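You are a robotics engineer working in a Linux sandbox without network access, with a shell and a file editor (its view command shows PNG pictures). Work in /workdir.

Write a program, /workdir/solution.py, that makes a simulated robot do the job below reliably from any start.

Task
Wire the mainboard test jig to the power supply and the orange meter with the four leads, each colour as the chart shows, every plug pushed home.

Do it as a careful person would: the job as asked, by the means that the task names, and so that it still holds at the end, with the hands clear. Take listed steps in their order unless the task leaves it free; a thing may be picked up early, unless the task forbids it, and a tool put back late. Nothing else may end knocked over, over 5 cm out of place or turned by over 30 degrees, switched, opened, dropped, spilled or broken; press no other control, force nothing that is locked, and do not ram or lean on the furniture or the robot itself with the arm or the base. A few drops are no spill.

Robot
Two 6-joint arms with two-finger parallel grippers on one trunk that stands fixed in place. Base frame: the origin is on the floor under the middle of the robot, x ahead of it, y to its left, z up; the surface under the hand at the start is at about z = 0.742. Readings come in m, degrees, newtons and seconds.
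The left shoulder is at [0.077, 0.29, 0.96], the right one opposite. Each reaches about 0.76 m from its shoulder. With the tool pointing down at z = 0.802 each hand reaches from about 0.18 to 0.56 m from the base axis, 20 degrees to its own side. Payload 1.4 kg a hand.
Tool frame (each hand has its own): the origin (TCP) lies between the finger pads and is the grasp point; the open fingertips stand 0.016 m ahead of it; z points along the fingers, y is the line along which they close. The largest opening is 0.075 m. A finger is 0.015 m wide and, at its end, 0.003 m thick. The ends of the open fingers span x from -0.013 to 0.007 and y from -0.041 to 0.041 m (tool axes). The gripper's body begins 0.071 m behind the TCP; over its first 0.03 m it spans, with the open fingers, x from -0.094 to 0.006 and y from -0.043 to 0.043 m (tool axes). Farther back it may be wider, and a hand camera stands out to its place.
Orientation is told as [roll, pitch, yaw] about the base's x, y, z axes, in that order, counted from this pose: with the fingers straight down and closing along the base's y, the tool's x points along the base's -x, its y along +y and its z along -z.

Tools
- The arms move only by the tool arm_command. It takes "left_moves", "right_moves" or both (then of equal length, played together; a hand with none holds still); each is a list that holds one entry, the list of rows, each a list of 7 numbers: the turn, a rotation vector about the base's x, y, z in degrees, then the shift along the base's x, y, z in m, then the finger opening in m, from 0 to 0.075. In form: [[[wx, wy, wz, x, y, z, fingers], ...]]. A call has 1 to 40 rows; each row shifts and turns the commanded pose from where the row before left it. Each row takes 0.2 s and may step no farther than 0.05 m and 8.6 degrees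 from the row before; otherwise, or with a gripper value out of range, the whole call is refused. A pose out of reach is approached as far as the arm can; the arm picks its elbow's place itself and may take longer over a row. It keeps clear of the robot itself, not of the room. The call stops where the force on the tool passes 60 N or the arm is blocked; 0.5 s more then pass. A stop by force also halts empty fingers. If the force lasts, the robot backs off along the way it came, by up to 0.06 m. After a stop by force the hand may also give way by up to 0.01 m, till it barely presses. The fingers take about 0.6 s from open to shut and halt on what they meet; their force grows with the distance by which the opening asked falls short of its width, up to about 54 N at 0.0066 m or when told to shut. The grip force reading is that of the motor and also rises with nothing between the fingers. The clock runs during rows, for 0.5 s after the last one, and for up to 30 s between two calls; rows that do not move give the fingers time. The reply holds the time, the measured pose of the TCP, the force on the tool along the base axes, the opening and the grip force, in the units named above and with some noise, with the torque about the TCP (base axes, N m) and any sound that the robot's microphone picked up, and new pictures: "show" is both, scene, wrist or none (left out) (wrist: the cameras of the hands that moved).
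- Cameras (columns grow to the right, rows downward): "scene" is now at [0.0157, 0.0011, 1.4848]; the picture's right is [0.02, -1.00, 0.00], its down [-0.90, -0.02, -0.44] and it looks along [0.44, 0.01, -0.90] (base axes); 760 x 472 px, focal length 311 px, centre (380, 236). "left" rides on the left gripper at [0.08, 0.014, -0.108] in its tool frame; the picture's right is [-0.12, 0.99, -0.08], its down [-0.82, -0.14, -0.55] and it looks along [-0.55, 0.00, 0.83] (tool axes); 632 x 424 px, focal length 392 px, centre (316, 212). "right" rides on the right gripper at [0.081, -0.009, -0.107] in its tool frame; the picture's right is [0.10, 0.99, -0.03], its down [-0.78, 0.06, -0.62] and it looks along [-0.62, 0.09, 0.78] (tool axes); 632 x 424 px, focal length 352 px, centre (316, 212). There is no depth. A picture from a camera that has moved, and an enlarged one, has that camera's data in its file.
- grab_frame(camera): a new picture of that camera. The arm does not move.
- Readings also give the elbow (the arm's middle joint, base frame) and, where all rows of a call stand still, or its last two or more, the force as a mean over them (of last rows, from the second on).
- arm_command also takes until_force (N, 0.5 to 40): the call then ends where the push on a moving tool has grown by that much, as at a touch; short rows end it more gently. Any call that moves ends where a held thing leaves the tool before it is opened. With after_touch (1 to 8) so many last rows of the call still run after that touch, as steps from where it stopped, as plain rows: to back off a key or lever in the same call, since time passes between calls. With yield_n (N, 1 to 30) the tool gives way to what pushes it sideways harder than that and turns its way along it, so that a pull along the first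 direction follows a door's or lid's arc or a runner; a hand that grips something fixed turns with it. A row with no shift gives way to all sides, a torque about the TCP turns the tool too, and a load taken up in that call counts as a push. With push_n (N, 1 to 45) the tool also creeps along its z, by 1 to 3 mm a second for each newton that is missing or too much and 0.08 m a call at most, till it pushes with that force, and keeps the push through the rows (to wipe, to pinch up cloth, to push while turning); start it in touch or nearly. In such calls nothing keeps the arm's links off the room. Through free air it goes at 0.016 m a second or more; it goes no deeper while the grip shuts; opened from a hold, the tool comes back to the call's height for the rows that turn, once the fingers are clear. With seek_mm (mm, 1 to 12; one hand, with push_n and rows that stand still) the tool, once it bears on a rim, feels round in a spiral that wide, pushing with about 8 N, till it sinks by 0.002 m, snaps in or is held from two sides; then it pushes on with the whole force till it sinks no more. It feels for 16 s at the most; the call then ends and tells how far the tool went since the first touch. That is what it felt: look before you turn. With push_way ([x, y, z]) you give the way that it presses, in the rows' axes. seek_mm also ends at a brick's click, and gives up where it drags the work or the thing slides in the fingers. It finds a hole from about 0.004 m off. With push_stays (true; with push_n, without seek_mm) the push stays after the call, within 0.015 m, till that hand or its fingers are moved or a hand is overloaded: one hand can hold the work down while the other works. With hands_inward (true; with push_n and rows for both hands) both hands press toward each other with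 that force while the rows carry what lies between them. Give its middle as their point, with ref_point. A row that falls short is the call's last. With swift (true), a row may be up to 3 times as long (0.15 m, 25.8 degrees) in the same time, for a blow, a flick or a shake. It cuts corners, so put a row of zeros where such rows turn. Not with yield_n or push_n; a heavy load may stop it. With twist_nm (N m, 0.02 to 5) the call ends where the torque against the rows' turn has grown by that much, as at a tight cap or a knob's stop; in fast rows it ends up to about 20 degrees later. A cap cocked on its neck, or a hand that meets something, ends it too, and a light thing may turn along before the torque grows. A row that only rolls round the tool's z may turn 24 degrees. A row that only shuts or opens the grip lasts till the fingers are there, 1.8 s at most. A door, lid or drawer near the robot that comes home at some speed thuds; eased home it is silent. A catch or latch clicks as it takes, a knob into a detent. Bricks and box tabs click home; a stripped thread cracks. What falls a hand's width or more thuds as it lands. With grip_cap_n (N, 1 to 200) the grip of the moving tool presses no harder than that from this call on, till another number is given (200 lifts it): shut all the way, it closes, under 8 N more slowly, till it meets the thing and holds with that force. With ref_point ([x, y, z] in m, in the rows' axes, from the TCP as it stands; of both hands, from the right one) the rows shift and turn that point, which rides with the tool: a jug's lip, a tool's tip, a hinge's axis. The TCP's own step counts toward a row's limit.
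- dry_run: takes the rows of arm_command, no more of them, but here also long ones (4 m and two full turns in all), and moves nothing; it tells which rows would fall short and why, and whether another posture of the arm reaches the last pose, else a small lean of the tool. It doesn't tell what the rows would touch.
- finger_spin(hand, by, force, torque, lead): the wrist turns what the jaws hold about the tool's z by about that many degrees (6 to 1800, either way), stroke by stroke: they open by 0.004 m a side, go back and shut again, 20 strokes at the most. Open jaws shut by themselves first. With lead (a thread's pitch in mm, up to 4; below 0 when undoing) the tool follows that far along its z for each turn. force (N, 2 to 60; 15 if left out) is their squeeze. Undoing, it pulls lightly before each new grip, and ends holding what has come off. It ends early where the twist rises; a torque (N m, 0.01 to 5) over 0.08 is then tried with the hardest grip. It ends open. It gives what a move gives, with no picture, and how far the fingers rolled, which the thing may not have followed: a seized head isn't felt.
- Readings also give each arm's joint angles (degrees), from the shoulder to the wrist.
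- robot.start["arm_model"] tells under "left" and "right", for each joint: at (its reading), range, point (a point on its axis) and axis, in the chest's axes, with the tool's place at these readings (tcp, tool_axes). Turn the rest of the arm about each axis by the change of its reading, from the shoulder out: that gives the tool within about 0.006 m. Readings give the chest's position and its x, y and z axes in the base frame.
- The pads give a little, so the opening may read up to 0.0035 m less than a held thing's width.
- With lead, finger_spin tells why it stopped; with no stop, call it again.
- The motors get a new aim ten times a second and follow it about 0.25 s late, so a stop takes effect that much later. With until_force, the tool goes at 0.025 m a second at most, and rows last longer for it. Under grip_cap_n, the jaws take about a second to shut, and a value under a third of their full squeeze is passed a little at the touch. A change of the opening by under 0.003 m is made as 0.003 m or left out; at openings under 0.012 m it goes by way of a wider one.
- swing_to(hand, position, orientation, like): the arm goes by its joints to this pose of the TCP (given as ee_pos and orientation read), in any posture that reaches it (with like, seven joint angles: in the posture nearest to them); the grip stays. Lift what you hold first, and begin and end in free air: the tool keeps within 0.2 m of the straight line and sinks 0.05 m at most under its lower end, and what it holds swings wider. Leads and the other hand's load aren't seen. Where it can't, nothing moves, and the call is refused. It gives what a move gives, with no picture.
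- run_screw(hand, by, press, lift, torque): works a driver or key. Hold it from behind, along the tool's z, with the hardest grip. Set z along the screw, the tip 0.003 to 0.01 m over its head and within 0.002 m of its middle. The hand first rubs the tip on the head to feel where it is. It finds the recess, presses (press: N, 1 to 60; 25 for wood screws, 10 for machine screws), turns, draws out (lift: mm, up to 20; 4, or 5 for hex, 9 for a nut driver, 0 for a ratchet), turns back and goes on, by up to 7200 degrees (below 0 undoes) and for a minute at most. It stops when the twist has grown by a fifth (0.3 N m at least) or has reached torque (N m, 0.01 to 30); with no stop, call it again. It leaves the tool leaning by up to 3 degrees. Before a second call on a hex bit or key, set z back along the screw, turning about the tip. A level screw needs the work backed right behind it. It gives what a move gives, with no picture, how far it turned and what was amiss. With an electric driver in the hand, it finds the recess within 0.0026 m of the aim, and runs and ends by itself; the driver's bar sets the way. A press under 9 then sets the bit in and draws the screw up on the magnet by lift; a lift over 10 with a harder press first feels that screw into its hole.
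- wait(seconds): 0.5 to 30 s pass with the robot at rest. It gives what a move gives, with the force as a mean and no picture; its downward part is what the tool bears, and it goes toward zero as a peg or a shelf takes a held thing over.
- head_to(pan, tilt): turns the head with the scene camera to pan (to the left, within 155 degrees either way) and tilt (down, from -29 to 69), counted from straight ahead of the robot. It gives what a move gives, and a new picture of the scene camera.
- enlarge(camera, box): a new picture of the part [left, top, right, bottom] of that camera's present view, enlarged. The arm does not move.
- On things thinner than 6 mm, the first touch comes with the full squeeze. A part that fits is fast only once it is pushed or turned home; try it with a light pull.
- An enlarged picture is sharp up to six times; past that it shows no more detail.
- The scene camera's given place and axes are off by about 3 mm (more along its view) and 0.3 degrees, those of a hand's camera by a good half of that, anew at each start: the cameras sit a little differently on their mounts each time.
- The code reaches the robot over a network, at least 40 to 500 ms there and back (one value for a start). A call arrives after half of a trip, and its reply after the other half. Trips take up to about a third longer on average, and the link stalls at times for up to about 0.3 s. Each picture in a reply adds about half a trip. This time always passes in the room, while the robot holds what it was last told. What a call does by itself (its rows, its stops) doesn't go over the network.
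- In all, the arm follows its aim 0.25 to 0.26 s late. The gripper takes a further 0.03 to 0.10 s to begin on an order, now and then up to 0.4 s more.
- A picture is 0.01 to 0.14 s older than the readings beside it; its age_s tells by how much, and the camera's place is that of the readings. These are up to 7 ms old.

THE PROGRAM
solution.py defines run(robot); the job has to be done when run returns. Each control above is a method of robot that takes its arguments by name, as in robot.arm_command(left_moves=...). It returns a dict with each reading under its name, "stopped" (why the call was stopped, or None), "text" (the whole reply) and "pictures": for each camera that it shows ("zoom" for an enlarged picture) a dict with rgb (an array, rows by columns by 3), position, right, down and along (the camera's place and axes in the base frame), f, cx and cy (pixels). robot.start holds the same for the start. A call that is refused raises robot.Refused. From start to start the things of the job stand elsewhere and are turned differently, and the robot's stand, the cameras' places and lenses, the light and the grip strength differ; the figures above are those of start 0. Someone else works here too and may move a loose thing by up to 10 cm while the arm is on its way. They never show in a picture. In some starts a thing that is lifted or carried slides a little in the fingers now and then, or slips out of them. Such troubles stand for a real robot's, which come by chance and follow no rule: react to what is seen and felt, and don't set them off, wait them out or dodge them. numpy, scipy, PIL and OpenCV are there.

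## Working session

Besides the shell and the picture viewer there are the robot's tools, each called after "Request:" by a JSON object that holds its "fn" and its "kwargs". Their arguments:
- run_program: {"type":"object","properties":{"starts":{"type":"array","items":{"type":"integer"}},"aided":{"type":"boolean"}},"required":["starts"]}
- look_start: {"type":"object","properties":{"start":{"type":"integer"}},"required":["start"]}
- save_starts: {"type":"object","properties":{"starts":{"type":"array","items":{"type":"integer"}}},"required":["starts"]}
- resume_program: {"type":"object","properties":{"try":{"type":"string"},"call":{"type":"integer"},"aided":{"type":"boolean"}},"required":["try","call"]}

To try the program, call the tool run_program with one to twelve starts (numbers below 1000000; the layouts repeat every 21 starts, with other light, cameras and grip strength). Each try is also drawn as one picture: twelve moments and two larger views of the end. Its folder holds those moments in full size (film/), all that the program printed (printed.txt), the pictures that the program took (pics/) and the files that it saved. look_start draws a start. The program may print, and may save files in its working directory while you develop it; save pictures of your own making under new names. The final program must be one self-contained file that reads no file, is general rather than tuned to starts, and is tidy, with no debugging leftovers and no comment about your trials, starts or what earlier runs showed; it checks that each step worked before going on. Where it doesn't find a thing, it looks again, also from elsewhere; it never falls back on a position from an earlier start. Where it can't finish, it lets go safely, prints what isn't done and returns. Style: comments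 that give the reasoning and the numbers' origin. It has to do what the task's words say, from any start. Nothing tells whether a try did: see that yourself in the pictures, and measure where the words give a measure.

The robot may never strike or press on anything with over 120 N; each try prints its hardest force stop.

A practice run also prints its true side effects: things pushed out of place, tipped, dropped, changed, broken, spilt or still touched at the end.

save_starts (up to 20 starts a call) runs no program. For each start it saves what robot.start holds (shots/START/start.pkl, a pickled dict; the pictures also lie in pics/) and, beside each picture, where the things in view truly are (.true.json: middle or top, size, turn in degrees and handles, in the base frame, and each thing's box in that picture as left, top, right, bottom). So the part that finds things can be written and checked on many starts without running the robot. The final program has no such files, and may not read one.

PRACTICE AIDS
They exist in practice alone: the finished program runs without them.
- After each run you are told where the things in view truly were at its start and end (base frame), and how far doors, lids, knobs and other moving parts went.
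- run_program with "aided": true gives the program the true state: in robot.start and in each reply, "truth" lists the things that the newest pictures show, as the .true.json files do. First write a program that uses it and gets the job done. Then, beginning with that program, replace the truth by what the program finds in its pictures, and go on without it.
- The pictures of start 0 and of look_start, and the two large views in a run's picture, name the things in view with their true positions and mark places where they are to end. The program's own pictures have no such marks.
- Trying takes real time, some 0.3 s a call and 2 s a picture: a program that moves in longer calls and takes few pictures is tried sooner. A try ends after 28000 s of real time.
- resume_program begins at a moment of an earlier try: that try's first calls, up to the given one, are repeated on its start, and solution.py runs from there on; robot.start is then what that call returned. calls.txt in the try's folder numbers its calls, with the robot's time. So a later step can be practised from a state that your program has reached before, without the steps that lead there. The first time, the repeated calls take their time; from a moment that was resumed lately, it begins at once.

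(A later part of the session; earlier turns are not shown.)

```bash
cd /workdir && cat src/f_plan.py src/g_calib.py src/h_hold.py
```

```text
# ---------------------------------------------------------------- keeping clear

FINGERTIPS = 16 * MM * UP        # in the tool's frame


def hand_shape(opening):
    """Spheres (tool frame) that cover the gripper, measured from its outline in pictures.

    Their radii include a margin that grows away from the fingertips, as the effect of a wrong lean does."""
    depths = np.array([16, 10, 3, -4, -12, -20, -28, -36, -43, -50]) * MM
    heels = np.interp(-depths, np.array([-16, 33.5, 43.5, 49]) * MM, np.array([-5.5, -54.5, -74.5, -94]) * MM)
    thicknesses = np.interp(-depths, np.array([-16, 3, 20, 35, 50]) * MM, np.array([3, 7, 13, 20, 28]) * MM)
    spheres = [(x, side * (opening / 2 + thickness), z, 0)
               for z, heel, thickness in zip(depths, heels, thicknesses)
               for x in np.linspace(heel, 6 * MM, 2 + int(-heel / 0.016)) for side in (-1, 1)]
    spheres += zip(*grid(np.linspace(-0.094, 0.006, 4), np.linspace(-0.045, 0.045, 4), [-0.055, -0.085], [0]))
    spheres += [(-0.044, 0, z, 0.028) for z in (-0.11, -0.14)]                          # motors
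    spheres += [(0.02, 0, -0.122, 0.002), (0.055, 0, -0.122, 0.002), (0.087, 0, -0.12, 0.008)]    # camera and stalk
    spheres = np.array(spheres)
    return spheres[:, :3], spheres[:, 3] + 0.06 * norm(spheres[:, :3] - FINGERTIPS)


class Pilot:
    """Finds and takes ways for one arm that touch nothing."""

    def __init__(self, arm, bench):
        self.arm, self.bench = arm, bench
        self.random = np.random.default_rng(0)
        self.colour = None          # of the lead that is being worked on
        self.hold = None            # the tool's frame within the plug's, while the fingers are shut on that lead

    def obstacles(self):
        frame, foot = self.bench.frame, self.arm.foot
        plugs = [Box(Frame.level(plug.middle, plug.azimuth), [-0.02, -0.006, -0.006], [0.015, 0.006, 0.006])
                 for plug in self.bench.plugs if plug.score and plug.colour != self.colour]
        return self.bench.devices() + plugs + [
            Box(frame, [-2, -2, -1], [2, 2, 0]),                    # bench top
            Box(frame, [-2, 0.165, 0], [2, 2, 2]),                  # back wall
            Box(frame, [-2, -2, 0], [-0.6, 2, 2]),                  # side wall with the door and its lever
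            Box(frame, [-2, -0.02, 0.56], [2, 2, 2]),               # shelves
            Box(self.bench.chart.frame, [-0.215, 0, -0.1], [0.215, 0.35, 0.005]),
            Box(BASE, BASE_PLATE.low, BASE_PLATE.high + 0.018),     # with the gap that the robot keeps from itself
            Box(BASE, [-0.2, -0.07, 0], [0.02, 0.07, 2]),           # mast and head
            Box(Frame.level(foot, 0), [-0.06, -0.06, -0.2], [0.07, 0.06, 0.05])]        # own shoulder

    def spheres(self, q, opening):
        """For each row of joint angles, the centres of spheres that cover the hand, a held pin and the forearm."""
        centres, radii = hand_shape(opening)
        if self.hold:
            centres = np.vstack([centres, self.hold.local([PLUG_LENGTH / 2 + PIN_LENGTH, 0, 0])])
            radii = np.r_[radii, 2 * MM]
        tool, tcp = self.arm.pose(q)
        joints, axes, _, _ = self.arm.chain(q)
        motor = joints[:, 4] - 0.065 * axes[:, 4]       # it stands out along the wrist's yaw axis
        limb = np.stack([*np.linspace(joints[:, 2], joints[:, 3], 6), joints[:, 4], motor], 1)
        return np.concatenate([tcp[:, None] + centres @ np.swapaxes(tool, 1, 2), limb], 1), np.r_[radii, [0.05] * 8]

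    def clearance(self, q, opening):
        """The gap between the arm and the obstacles. If a held lead's other end is in, its slack counts as a gap too."""
        centres, radii = self.spheres(q, opening)
        gaps = [(box.distance(centres) - radii).min(1) for box in self.obstacles()]
        if self.hold:
            gaps.append(self.bench.slack(self.colour, self.arm.pose(q)[1]))
        return np.min(gaps, axis=0)

    def room(self, q, opening):
        """Like `clearance`, but -1 for poses within 3 degrees of a joint's limit."""
        room, reached = np.full(len(q), -1.0), self.arm.slack(q) > 3 * DEG
        if reached.any():
            room[reached] = self.clearance(q[reached], opening)
        return room

    def altitude(self, q):
        """The height of the arm's lowest point over the bench."""
        centres, radii = self.spheres(q, self.arm.opening)
        return (centres[..., 2] - radii).min(1) - self.bench.height

    def postures(self, points, low, high):
        """Tool axes for an arm that is turned toward each point, drawn from a range of the hand's pitch (180 is
        straight down) and the wrist's yaw and roll, in degrees."""
        pitch, yaw, roll = self.random.uniform(low, high, (len(points), 3)).T * DEG
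        return self.arm.chain(np.c_[azimuth_of(points - self.arm.foot), pitch, 0 * yaw, 0 * yaw, yaw, roll]).tool

    def leg(self, start, end):
        """Joint angles on which the TCP goes straight while the tool turns as the joints would turn it."""
        _, _, tool, tcp = self.arm.chain(np.linspace(start, end, 3 + int(np.abs(end - start).max() / (4 * DEG))))
        return self.arm.angles(tool, np.linspace(tcp[0], tcp[-1], len(tcp)))[1:]

    def go(self, goal, margin=0.02):
        """Go straight if that is free, else by way of a point that is sought ever farther from the middle."""
        arm, start = self.arm, self.arm.q
        ends = np.array([start, goal])
        margin = min(margin, self.clearance(ends, arm.opening).min() - 2 * MM)
        floor = min(ARCH_HEIGHT, *self.altitude(ends)) - 0.02
        for spread in np.linspace(0, 1, 150):
            middle = arm.chain(ends).tcp.mean(0) + spread * self.random.normal([0, 0, 0.1], [0.12, 0.12, 0.06])
            via = arm.angles(arm.chain(ends.mean(0) + spread * self.random.normal(0, 0.4, 6)).tool, middle)
            path = np.vstack([self.leg(start, via), self.leg(via, goal)])
            if (np.abs(np.diff(path, axis=0)).max() < 12 * DEG and
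                    arm.slack(path).min() > min(0, arm.slack(start) - DEG) and
                    self.altitude(path).min() > floor and self.clearance(path, arm.opening).min() > margin):
                return arm.move(path)
        raise Failed(f'no free way was found for the {arm.side} arm')

    def raised(self, q):
        """The pose straight over q that is above the arches of the leads, or as near to that as there is room."""
        tool, tcp = self.arm.pose(q)
        rises = np.linspace(0, max(ARCH_HEIGHT - self.altitude(q[None])[0], 0), 10)
        poses = self.arm.solve(tool, tcp + np.outer(rises, UP))
        room = self.room(poses, self.arm.opening)
        return poses[np.argmin(np.r_[room[1:] > np.clip(room[0] - 2 * MM, 0, 0.01), False])]

    def hop(self, goal):
        """Go up, over and down: a cable that is met from above gives way, but one met from the side is dragged along."""
        for pose in (self.raised(self.arm.q), self.raised(goal)):
            if min(np.abs(pose - self.arm.q).max(), np.abs(pose - goal).max()) > 2 * DEG:
                self.go(pose)
        self.go(goal)


# ---------------------------------------------------------------- calibration

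def calibrate_mount(arm):
    """Shift the hand camera's place so that it sees the open fingertips, dark against the wall, where they are."""
    tool = arm.frame()
    # A tip's rounded end lies 1.6 mm outside the pad's face.
    tips = tool.world([[5 * MM, side * (arm.read('grip_width') / 2 + 1.6 * MM), 16 * MM] for side in (-1, 1)])
    rays = []
    for tip in tips:
        view = arm.look(tip, 1200)[-1]
        grey = cv2.GaussianBlur(cv2.cvtColor(view.rgb, cv2.COLOR_RGB2GRAY), (0, 0), 1)
        per_mm = view.focal * MM / norm(tip - view.frame.origin)
        near = pixels_of(np.ones_like(grey))
        near = near[norm(near - view.pixel(tip)) < 8 * per_mm]
        shades = grey[near[:, 1], near[:, 0]]
        finger = near[shades <= (np.percentile(shades, 1) + np.median(shades)) / 2]
        from_end = finger @ unit(view.pixel(tip - MM * tool.axes[:, 0]) - view.pixel(tip))
        rays.append(view.ray(finger[from_end < from_end.min() + 1.2 * per_mm].mean(0)))
    shift = least_squares(lambda x: np.cross((tips - view.frame.origin) / MM - x, rays).ravel(), np.zeros(3)).x * MM
    print('mount', shift @ tool.axes * 1e3)
    if norm(shift) < 12 * MM:       # more than that is no mounting error but something dark behind the fingers
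        arm.mount = Frame(arm.mount.origin + shift @ tool.axes, arm.mount.axes)


def features(views, patch):
    """SIFT features of a flat surface seen square on: their places, angles and descriptors."""
    grey = cv2.cvtColor(rectify(views, patch), cv2.COLOR_RGB2GRAY)
    keys, descriptors = cv2.SIFT_create(contrastThreshold=0.02).detectAndCompute(grey, None)
    return patch.world(np.reshape([key.pt for key in keys], (-1, 2))), [key.angle * DEG for key in keys], descriptors


def match(view, patch, reference):
    """Pixels of `view` that show the reference features of a patch, and those features' places."""
    margin = np.array([-0.04, 0.04])        # an uncalibrated hand camera is off by up to this much
    low, high = patch.frame.local(patch.world([[0, patch.shape[0]], [patch.shape[1], 0]]))
    points, angles, descriptors = features([view], Patch(patch.frame, [low[0], high[0]] + margin,
                                                         [low[1], high[1]] + margin, patch.pitch))
    places, known_angles, known = reference
    if min(len(points), len(places)) > 10:
        pairs = [(a.queryIdx, a.trainIdx) for a, b in cv2.BFMatcher().knnMatch(descriptors, known, 2)
                 if a.distance < 0.85 * b.distance and
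                 abs(wrapped(angles[a.queryIdx] - known_angles[a.trainIdx])) < 25 * DEG]
        if len(pairs) > 10:
            seen, meant = np.transpose(pairs)
            _, agree = cv2.findHomography(patch.pixel(points[seen]), patch.pixel(places[meant]), cv2.RANSAC, 3)
            agree = agree[:, 0] > 0
            if agree.sum() > 10:
                return view.pixel(points[seen[agree]]), places[meant[agree]]
    return np.zeros((0, 2)), np.zeros((0, 3))


def viewpoints(pilot, count=14):
    """Poses, as unlike each other as can be found, from which the hand camera has the jig or the meter in view."""
    arm, bench, random = pilot.arm, pilot.bench, pilot.random
    sockets = [bench.sockets[name].panel for name in SOCKET_NAMES[3:]]
    targets = random.choice([panel.world([0, 0.06, 0]) for panel in sockets], 4000)
    tool = pilot.postures(targets, [110, -30, -100], [210, 30, 100])
    # The fingers fill the picture's lower half, so the target is put 25 degrees off the tool's axis.
    sight = arm.mount.origin + np.outer(random.uniform(0.2, 0.28, len(targets)), turn([0, 1, 0], -25 * DEG) @ UP)
    q = arm.solve(tool, targets - apply(tool, sight))
    q = q[pilot.room(q, arm.WIDEST) > 0.035]
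    chosen = [arm.PARK]
    for _ in range(count):
        chosen.append(q[norm(q[:, None] - chosen).min(1).argmax()])
    return sorted(chosen[1:], key=lambda pose: pose[5])


def calibrate(pilots, bench):
    """Fit both arms' errors and the bench's height so that all cameras agree on the flat, printed surfaces."""
    scale, meter = bench.scale, bench.sockets['meter COM'].panel
    surfaces = [Patch(bench.plane(scale * JIG_HEIGHT), (-0.135, 0.135), (-0.028, 0.014), 0.5 * MM),
                Patch(meter, (-0.035, 0.035), (-0.012, 0.118), 0.5 * MM),
                Patch(bench.plane(scale * 35 * MM), (-0.105, 0.105), (0.03, 0.1), 0.5 * MM),     # the mainboard
                bench.chart]
    views = bench.photograph(np.vstack([patch.points()[::20, ::20].reshape(-1, 3) for patch in surfaces]))
    references = [features(views, patch) for patch in surfaces]
    shots = []
    for _ in range(2):
        for index, pilot in enumerate(pilots):
            for goal in viewpoints(pilot):
                try:
                    pilot.go(goal, margin=0.035)
                except Failed as trouble:
                    print(f'Leaving out a viewpoint: {trouble}.')
                    continue
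                view = pilot.arm.look()[0]
                pixels, places = zip(*[match(view, *surface) for surface in zip(surfaces, references)])
                surface = np.repeat(range(len(surfaces)), [len(found) for found in pixels])
                shots.append((index, pilot.arm.q, view, np.vstack(pixels), np.vstack(places), surface))
            pilot.go(pilot.arm.PARK, margin=0.035)
        useful = np.bincount([shot[0] for shot in shots if len(shot[3])], minlength=2)
        if useful.min() >= 7 and fit_errors([pilot.arm for pilot in pilots], bench, shots):
            return
    raise Failed('the cameras could not be brought to agree')


def fit_errors(arms, bench, shots):
    """Fit the arms' errors to the shots and adopt them; False if they do not explain the shots.

    Each feature lies on its ray from the scene camera. Also unknown is how far along the rays the surfaces lie
    (all together; the meter, the mainboard and the chart each; the chart's two slopes), and for each shot where
    the first joint, on which no weight bears, stands within its play."""
    angles = np.array([shot[1] for shot in shots])
    spread = np.r_[ERROR_SPREAD, ERROR_SPREAD, 0.012, 0.003, 0.003, 0.02, 0.02, 0.05, [0.002] * len(shots)]

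    def unpack(x):
        errors, depths, play = np.split(x * spread, [2 * len(ERROR_SPREAD), -len(shots)])
        return ERROR_MEAN + errors.reshape(2, -1), depths, np.outer(play, np.eye(6)[0])

    def misses(x):
        errors, (stretch, *own, sideways, upward), play = unpack(x)
        poses = [arm.pose(angles + play, error) for arm, error in zip(arms, errors)]
        result = []
        for i, (index, _, view, pixels, places, surface) in enumerate(shots):
            slopes = (surface == 3) * (bench.chart.frame.local(places)[:, :2] @ [sideways, upward] - 0.2 * upward)
            places = places + (places - bench.eye) * (stretch + np.r_[0, own][surface] + slopes)[:, None]
            view.frame = Frame(poses[index][1][i], poses[index][0][i]) @ arms[index].mount
            result.append(view.pixel(places) - pixels)
        return np.vstack(result)

    # The model holds to about a pixel, so a picture counts as 10 such measurements at most.
    share = np.concatenate([np.full(len(shot[3]), 10 / (len(shot[3]) + 20)) for shot in shots])
    x = np.zeros(len(spread))
    for tolerance in (50, 8, 3):
        weights = np.sqrt(share / (1 + (norm(misses(x)) / tolerance) ** 2))[:, None]
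        x = least_squares(lambda x: np.r_[(weights * misses(x)).ravel(), x], x, method='lm', ftol=1e-4).x
    errors, (stretch, *rest), play = unpack(x)
    print('cal', np.median(norm(misses(x))), stretch, np.array(rest), np.round(x, 1))
    if np.median(norm(misses(x))) > 2:
        return False
    for arm, error in zip(arms, errors):
        arm.error = error
    bench.height += stretch * (bench.height - bench.eye[2])
    return True


# ---------------------------------------------------------------- ways of holding and inserting a plug

JAW_GAP = 26 * MM           # the opening round a 12 mm plug: more than the arm errs by, and little room is taken
HOVER = 0.06                # the height from which the hand comes straight down, and to which it lifts

# `pin` is the frame of a plug that is home: its origin is the body's middle, and x points into the socket.
Insertion = namedtuple('Insertion', 'cost pilot hold pin')


def hold_at(lean, camera_ahead, back, thickness):
    """The tool's frame within that of a thing that lies on the bench (x toward its pin, z up).

    The fingers lean toward the pin, and their tips rest on the bench, `back` behind the thing's middle."""
    axes = turn([0, 1, 0], -lean) @ np.diag([1.0, -1, -1] if camera_ahead else [-1.0, 1, -1])
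    tips = np.array([[-12.5, 0, 16], [0, 0, 16], [6, 0, 16]]) * MM @ axes.T      # heel, middle and toe of a fingertip
    return Frame([-back - tips[1, 0], 0, -tips[:, 2].min() - thickness / 2], axes)


def insertions(pilot, name, toward):
    """For each hold with which this arm can bring a plug home in the socket, the best roll about the pin.

    `toward` is the direction in which the cable will leave."""
    arm, bench, panel = pilot.arm, pilot.bench, pilot.bench.sockets[name].panel
    # Leaning farther, the gripper's heel (29 degrees) or its camera (50) would meet the bench at the pick.
    leans = [(lean, True) for lean in range(29, -8, -6)] + [(lean, False) for lean in range(50, -1, -10)]
    rolls = np.arange(-180, 180, 4) * DEG
    pins = panel.axes @ turn(UP, rolls) @ np.transpose([[0, 0, -1], [-1, 0, 0], [0, 1, 0]])
    home = panel.world(bench.scale * PLUG_LENGTH / 2 * UP)
    spare = np.array([6, 6, 14, 20, 20, 12]) * DEG      # by this much the joints are aimed farther for the push
    options = []
    for lean, camera_ahead in leans:
        hold = hold_at(lean * DEG, camera_ahead, (4 if 'supply' in name else 1) * MM, bench.scale * PLUG_WIDTH)
        poses = [arm.solve(pins @ hold.axes, home + pins @ (hold.origin - [out, 0, 0]))
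                 for out in (0, PIN_LENGTH + 12 * MM)]
        room = np.min([pilot.room(q, PLUG_WIDTH + 3 * MM) for q in poses], axis=0)
        # Wanted are room, a straight wrist, range to spare, and that the cable falls away from the hand.
        cost = (np.maximum(8 * MM - room, 0) / (6 * MM)) ** 2 + poses[0][:, 4] ** 2
        cost += (np.minimum(arm.slack(poses[0], spare), 0) / (8 * DEG)) ** 2
        if 'supply' in name:        # the camera should face the panel
            cost += 0.5 * rolls ** 2 + 1.5 * camera_ahead
        else:
            cost += 0.4 * (1 - pins @ hold.axes[:, 2] @ toward)
        best = cost.argmin()
        if room[best] > -10 * MM:
            options.append(Insertion(cost[best], pilot, hold, Frame(home, pins[best])))
    return options


def can_take(pilot, hold, middles, azimuths):
    """Which of these lying plugs the hand can come down on with that hold."""
    axes, able = turn(UP, azimuths), np.ones(len(azimuths), bool)
    for height in (6 * MM, HOVER):
        if able.any():
            q = pilot.arm.solve(axes[able] @ hold.axes, (middles + axes @ hold.origin)[able] + height * UP)
            able[able] = pilot.room(q, JAW_GAP) > 0
    return able
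```

```bash
cd /workdir && cat src/i_skill.py
```

```text
# ---------------------------------------------------------------- handling

# The finger openings that go with a good grip. A plug is square, and may be caught by its faces or by its edges.
PLUG_READS, CABLE_READS = (9 * MM, 15.5 * MM), (0.4 * MM, 5 * MM)
BEND = 0.55     # mm per N by which the fingers stay behind where the motors read them when they press sideways
INWARD = np.array([1.0, 0, 0])
TOUCH = 2.5 * INWARD        # half of what makes the supply slide


def descend(pilot, grasp, lowest):
    """Lower the hand to a height over the grasp, or until it is held up; returns the height that it has come to."""
    arm = pilot.arm
    pilot.hop(arm.reach(grasp.moved(HOVER * UP)))
    arm.approach([grasp.moved(height * MM * UP) for height in (42, 30, 21, 15)])
    height = np.inf
    for aim in np.arange(11 * MM, lowest - MM, -3 * MM):
        arm.press([grasp.moved(aim * UP)])
        before, height = height, (arm.frame().origin - grasp.origin)[2]
        # Higher up than the bench can be, a hand that only lags is more likely held by a joint's friction.
        if height > aim + 2 * MM and (height < 4 * MM or before - height < MM):
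            break
    print('  touch', round(aim * 1e3), ((arm.frame().origin - grasp.origin) * 1e3).round(1), arm.read('wrist_force'))
    arm.press([grasp.moved((height - MM) * UP)])
    return height


def pick(pilot, plug, hold, widths):
    """Take a lead with that hold. The fingertips are set on the bench, which fixes the height of the grip."""
    arm, grasp = pilot.arm, Frame.level(plug.middle, plug.azimuth) @ hold
    arm.opening = JAW_GAP
    if descend(pilot, grasp, -4 * MM) < 7 * MM:     # they may stand on a cable, but on nothing thicker
        pilot.hold = hold
        arm.grip(0)
    width = arm.read('grip_width')
    print('  grip', width, ((arm.frame().origin - grasp.origin) * 1e3).round(1), arm.read('wrist_force'))
    with_cable = width > 13 * MM and pilot.bench.crowding(plug.colour, plug.middle, plug.azimuth, PLUG_WIDTH) > 8
    if with_cable or not widths[0] < width < widths[1]:
        arm.grip(JAW_GAP)
        pilot.hold = None
    arm.press([grasp.moved(share * HOVER * UP) for share in (0.3, 0.6, 1)])
    if not pilot.hold:
        raise Failed(f'the fingers stayed {width / MM:.1f} mm apart and did not get the {plug.colour} lead')


def lay_down(pilot, place):
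    """Lay the held plug on the bench in the pose `place`."""
    grasp = place @ pilot.hold
    descend(pilot, grasp, 2 * MM)
    pilot.arm.grip(JAW_GAP)
    pilot.hold = None
    pilot.arm.press([grasp.moved(share * HOVER * UP) for share in (0.3, 0.6, 1)])


def dangle(pilot, top):
    """Hold the lead so that its cable hangs down from that point, or as near to it as the arm can."""
    arm, random, count = pilot.arm, pilot.random, 6000
    misses = random.normal(0, 1, (count, 3)) * random.uniform(0, 0.3, (count, 1)) ** 2
    tool = pilot.postures(top + misses, [30, -50, -110], [170, 50, 110])
    bend = apply(tool, pilot.hold.local([-0.055, 0, 0]))        # the cable turns down this far behind the held plug
    q = arm.solve(tool, top + misses - bend)
    # With the fingers raised, the cable would fall back over the hand.
    cost = 30 * norm(misses) + 15 * bend[:, 2] + 2 * np.maximum(tool[:, 2, 2], 0) + 0.5 * norm((q - arm.q)[:, 3:])
    cost += 200 * np.maximum(0.03 - pilot.room(q, PLUG_WIDTH), 0)
    best = cost.argmin()
    print('  dangle', pilot.bench.frame.local(top).round(2), misses[best].round(2), bend[best].round(2), np.degrees(q[best]).round(), tool[best, 2, 2].round(2))
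    pilot.go(q[best])


def shove(pilots, spots):
    """Lead the shut fingertips along a level line of points, leaning as there is the most room. False if no arm can."""
    for pilot in pilots:
        arm, tools = pilot.arm, pilot.postures(np.tile(spots[0], (2000, 1)), [130, -35, -110], [220, 35, 110])
        above, first, last = (arm.solve(tools, spot - tools @ FINGERTIPS)
                              for spot in (spots[0] + HOVER * UP, spots[0], spots[-1]))
        room = np.where(arm.slack(last) > 5 * DEG, np.minimum(pilot.room(above, 0), pilot.room(first, 0)), -1)
        if room.max() > 0:
            poses = [Frame(spot - tools[room.argmax()] @ FINGERTIPS, tools[room.argmax()]) for spot in spots]
            arm.opening = 0
            pilot.hop(above[room.argmax()])
            arm.approach([poses[0].moved(share * HOVER * UP) for share in (0.6, 0.3)])
            halfway = poses[len(poses) // 2]
            arm.press(poses + [halfway, halfway.moved(HOVER * UP)])
            return True
    return False


def turn_supply(pilots, angle):
    """Turn the supply about its rear by pushing the top of its side, near the front."""
    bench = pilots[0].bench
    width, _, height = bench.scale * SUPPLY_SIZE
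    # Under the 4 N that it takes, the fingertips stay 0.02 m behind their aim.
    pushes = np.linspace(-0.02, 0.02 + (SUPPLY_PIVOT[1] - 0.02) * abs(angle), 8)
    if not shove(pilots, [bench.supply.world([np.sign(angle) * (push - width / 2), 0.02, height - 0.02])
                          for push in pushes]):
        raise Failed('neither arm can turn the supply')


def rake(pilots, plug):
    """Draw a plug out into the open by its sleeve, body or pin: shut fingers get in where open ones do not."""
    bench, random = pilots[0].bench, pilots[0].random
    lines = [plug.middle + along * MM * heading(plug.azimuth) - 2 * MM * UP +
             np.outer(np.linspace(-gap * MM, 0.09, 8), heading(plug.azimuth + way * DEG))
             for along, gap in ((-22, 12), (0, 16), (22, 12)) for way in (-120, -90, -60, 60, 90, 120)]
    lines.sort(key=lambda line: -bench.free_ground(plug.colour, line).sum() * random.uniform(0.7, 1))
    if not any(shove(pilots, line) for line in lines[:9]):
        raise Failed(f'no way was found to get at the {plug.colour} plug')


def sight_socket(insertion, name):
    """The socket's hole as the hand camera sees it, from a pose as near to the insertion's as shows it well."""
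    pilot = insertion.pilot
    arm, bench, socket = pilot.arm, pilot.bench, pilot.bench.sockets[name]
    turns = pilot.random.normal(0, 1, (3000, 3)) * pilot.random.uniform(0, 0.9, (3000, 1))
    tool = Rotation.from_rotvec(turns).as_matrix() @ (insertion.pin @ insertion.hold).axes
    # 21 degrees off the tool's axis and 8 to one side, the view passes both the picture's edge and the held plug.
    aside = pilot.random.choice([-8, 8], len(tool)) * DEG
    sight = turn([0, 1, 0], -21 * DEG) @ turn([1, 0, 0], aside) @ UP
    distance = pilot.random.uniform(0.16, 0.26, len(tool))
    q = arm.solve(tool, socket.panel.origin - apply(tool, arm.mount.origin * [1, 0, 1] + distance[:, None] * sight))
    squareness = -apply(tool, sight) @ socket.panel.axes[:, 2]
    cost = norm(turns) + 2 * distance + 10 * np.maximum(0.45 - squareness, 0) - 0.5 * squareness
    cost += 100 * np.maximum(0.012 - pilot.room(q, PLUG_WIDTH), 0)
    patch = Patch(socket.panel, (-0.02, 0.02), (-0.02, 0.02), 0.4 * MM)
    for _ in range(2):
        best = cost.argmin()
        pilot.go(q[best])
        views = arm.look(socket.panel.origin, 1200)
        for ring in find_rings(views, patch, bench.scale * RING_RADIUS):
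            miss, ray = ring.point - socket.panel.origin, unit(ring.point - views[0].frame.origin)
            print('  ring', ring.colour, round(ring.score, 2), (miss * 1e3).round(1), ((miss - ray * (miss @ ray)) * 1e3).round(1))
            if ring.colour == socket.colour and ring.score > 0.45 and norm(miss) < 12 * MM:
                return ring.point - ray * (miss @ ray)      # along the ray the picture tells nothing
        cost[aside == aside[best]] += 1
    return None


class Pin:
    """The pin of a held plug at its socket.

    Its tip's place is counted in mm from the hole as seen: inward, across the fingers, and the way the fingers point."""

    def __init__(self, insertion, hole):
        self.pilot, self.arm = insertion.pilot, insertion.pilot.arm
        self.tip = insertion.hold.local([self.pilot.bench.scale * (PLUG_LENGTH / 2 + PIN_LENGTH), 0, 0])
        self.tool = (insertion.pin @ insertion.hold).axes
        inward = insertion.pin.axes[:, 0]
        across = unit(np.cross(self.tool[:, 2], inward))
        self.hole = Frame(hole, np.transpose([inward, across, np.cross(inward, across)]))
        self.down = -UP @ self.hole.axes * (1 - INWARD)     # across the pin, so zero for an upright one
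        self.snaps, self.surface = self.arm.link.snaps, 0

    def pose(self, place, roll=0):
        axes = turn(self.hole.axes[:, 0], roll * DEG) @ self.tool
        return Frame(self.hole.world(np.multiply(place, MM)) - axes @ self.tip, axes)

    def place(self):
        return self.hole.local(self.arm.frame().world(self.tip)) / MM

    def press(self, place, force=np.zeros(3), rolls=(0,)):
        self.arm.press([self.pose(place, roll) for roll in rolls], self.hole.axes @ force, self.tip)
        print('    press', np.round(place, 1), '%g' % round(force[0], 1), '%g' % round(norm(force[1:]), 1), self.place().round(1), (np.array(self.arm.read('wrist_force')) @ self.hole.axes).round(0))
        return self.place()

    def snapped(self):
        return self.arm.link.snaps > self.snaps

    def land(self, lane, along):
        """Set the tip on the panel, which is where it stays behind its aim and a light push gets it no farther.

        It comes from high enough up that the joints' friction, worth up to 8 mm, is all taken up on the way."""
        self.arm.press([self.pose([depth, lane, along]) for depth in (-24, -15)])
        self.arm.approach([self.pose([depth, lane, along]) for depth in (-12, -9, -6.5)])
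        for depth in range(-4, 15, 2):
            self.surface = self.press([depth, lane, along])[0]
            if depth > self.surface + 2.5 and self.press([self.surface, lane, along], TOUCH)[0] < self.surface + 1.5:
                return
        self.press([-24, lane, along])
        raise Failed('the pin met no panel')

    def sweep(self, lane, along):
        """Slide the tip over the panel; True if it seems to be caught.

        The tip slides the way the fingers point, which drives a caught pin in rather than out."""
        self.land(lane, along)
        aim, place, trail = np.array([self.surface, lane, along]), self.place(), []
        while True:
            before, place = place, self.press(aim, TOUCH)
            lag = aim[2] - place[2]
            trail.append([place[0], lag])
            self.surface, drag = np.median(trail[:-2] or trail, axis=0)
            if (place[0] - self.surface > 1.5 and lag - drag > 2.5) or lag > 10:
                return True
            if place[2] - 0.6 * lag > 8:        # the arm bends, so the tip drags still farther behind than is read
                return False
            steer = 0.25 * np.clip(place[2] - before[2], 0, 2) * (lane - place[1])
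            aim[1:] = np.clip(aim[1] + steer, lane - 3, lane + 3), aim[2] + 2

    def twists(self, span):
        """Rolls (degrees) that turn the plug to and fro through that span, or as much of it as there is room for."""
        rolls = np.arange(-span, span + 1, 2)
        q = np.array([self.arm.reach(self.pose([12, 0, 0], roll)) for roll in rolls])
        room, middle = self.pilot.room(q, PLUG_WIDTH), len(rolls) // 2
        blocked = (room < min(room[middle] - 2 * MM, 0)) & (np.abs(rolls) > 6)
        free = sorted(rolls[~blocked & (blocked.cumsum() == blocked.cumsum()[middle])], key=abs)[:middle + 1]
        ends = [0, max(free), min(free), 0]
        return np.concatenate([np.linspace(a, b, 2 + abs(b - a) // 7)[1:] for a, b in zip(ends, ends[1:])])

    def push(self, span):
        """Push ever harder until the plug snaps or it is plain that it will not. True if the pin is in the hole.

        The socket's spring takes up to about 20 N, but the supply slides under 5. So a level pin also bears down,
        the more so if the supply gives way. Twisting takes away the friction that this causes in the socket."""
        mouth = place = tip = self.place()
        down, fingers = self.down, self.tool[:, 2] @ self.hole.axes
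        force, share, rolls = 5, 0.8, self.twists(span)
        print('    rolls', rolls.min(), rolls.max())
        for count in range(60):
            load = force * INWARD + min(share * force, 28) * down
            gone = place - mouth
            place = self.press(mouth + gone * INWARD + (gone @ down) * down, load, rolls)
            before, tip = tip, place - BEND * (load - (load @ fingers) * fingers)
            depth, gain, drop = tip[0] - self.surface, tip[0] - before[0], (tip - mouth) @ down
            # The first 7 mm of a socket are free, and it keeps a level pin from dropping.
            missed = (count > 1 and place[0] - self.surface < 4.5) or (drop > 5 and depth < 7)
            felt = -self.hole.axes[:, 0] @ self.arm.read('wrist_force')
            if self.snapped() or missed or force > 32 or felt > 45 or drop > 9:
                break
            if depth > 13 and gain > 1:         # deeper than where a plug snaps: the supply is sliding
                share = min(share + 0.15, 1.4)
            force *= np.interp(gain, [0, 2.5, 5], [1.25, 1, 0.9])
        self.press(tip, 1.5 * INWARD)
        return not missed

    def draw_back(self):
        """Bring the supply back by its plug if it has slid away. Lifting a little eases it and locks the pin."""
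        place = self.place()
        slid = place[0] - self.surface - PIN_LENGTH / MM
        if slid > 15:
            for back in np.arange(0, slid + 8, 8):
                self.press(place - back * INWARD, -3 * self.down)
            for force in (6, 1.5):          # seat the plug again
                self.press(self.place(), force * (INWARD + self.down), self.twists(14))

    def regrip(self):
        """Let the plug straighten itself in case it is wedged, and take it farther back in case the fingers are
        what has met the panel."""
        place = self.place()
        self.arm.grip(self.arm.read('grip_width') + 8 * MM)
        self.tip = self.tip + 3 * MM * self.hole.axes[:, 0] @ self.tool
        self.press(place)
        if self.arm.grip(0) < PLUG_READS[0]:
            self.let_go()
            raise Failed('the plug fell out of the socket')

    def let_go(self):
        self.arm.grip(self.arm.read('grip_width') + 8 * MM)
        self.pilot.hold = None
        hand = self.arm.frame()
        path = self.arm.solve(hand.axes, hand.world(np.outer([5, 12, 20, 30, 45, 60, 80, 100], -MM * UP)))
        free = self.pilot.room(path, self.arm.opening) > -5 * MM
        self.arm.move(path[:2 + np.argmin(np.r_[free[2:], False])])

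    def enter(self, twist):
        """Search lane by lane. Where it was only friction that caught the tip, it is set down again farther on."""
        for lane in (0, 2.2, -2.2, 4.4, -4.4):      # a hole catches from about 1.7 mm off
            along, caught = -10, True
            while caught and along < 5:
                caught = self.sweep(lane, along)
                if self.snapped() or (caught and self.push(twist)):
                    return
                along = max(along + 2.5, self.place()[2] - 3)
                self.press([-24, *self.place()[1:]])
        raise Failed('the pin did not find the hole')

    def insert(self, twist):
        """True if the plug went home; False if it is left in the socket short of that."""
        self.pilot.hop(self.arm.reach(self.pose([-24, 0, -10])))
        try:
            self.enter(twist)
            for _ in range(2):
                if not self.snapped():
                    self.regrip()
                    self.push(40)
            self.draw_back()
        except Failed as trouble:
            # A plug that is in has to be left there: pulling at it would lift the meter out of its cradle.
            if not self.pilot.hold or self.place()[0] < self.surface + 5:
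                raise
            print(f'Leaving the plug as it is: {trouble}.')
        self.let_go()
        return self.snapped()
```

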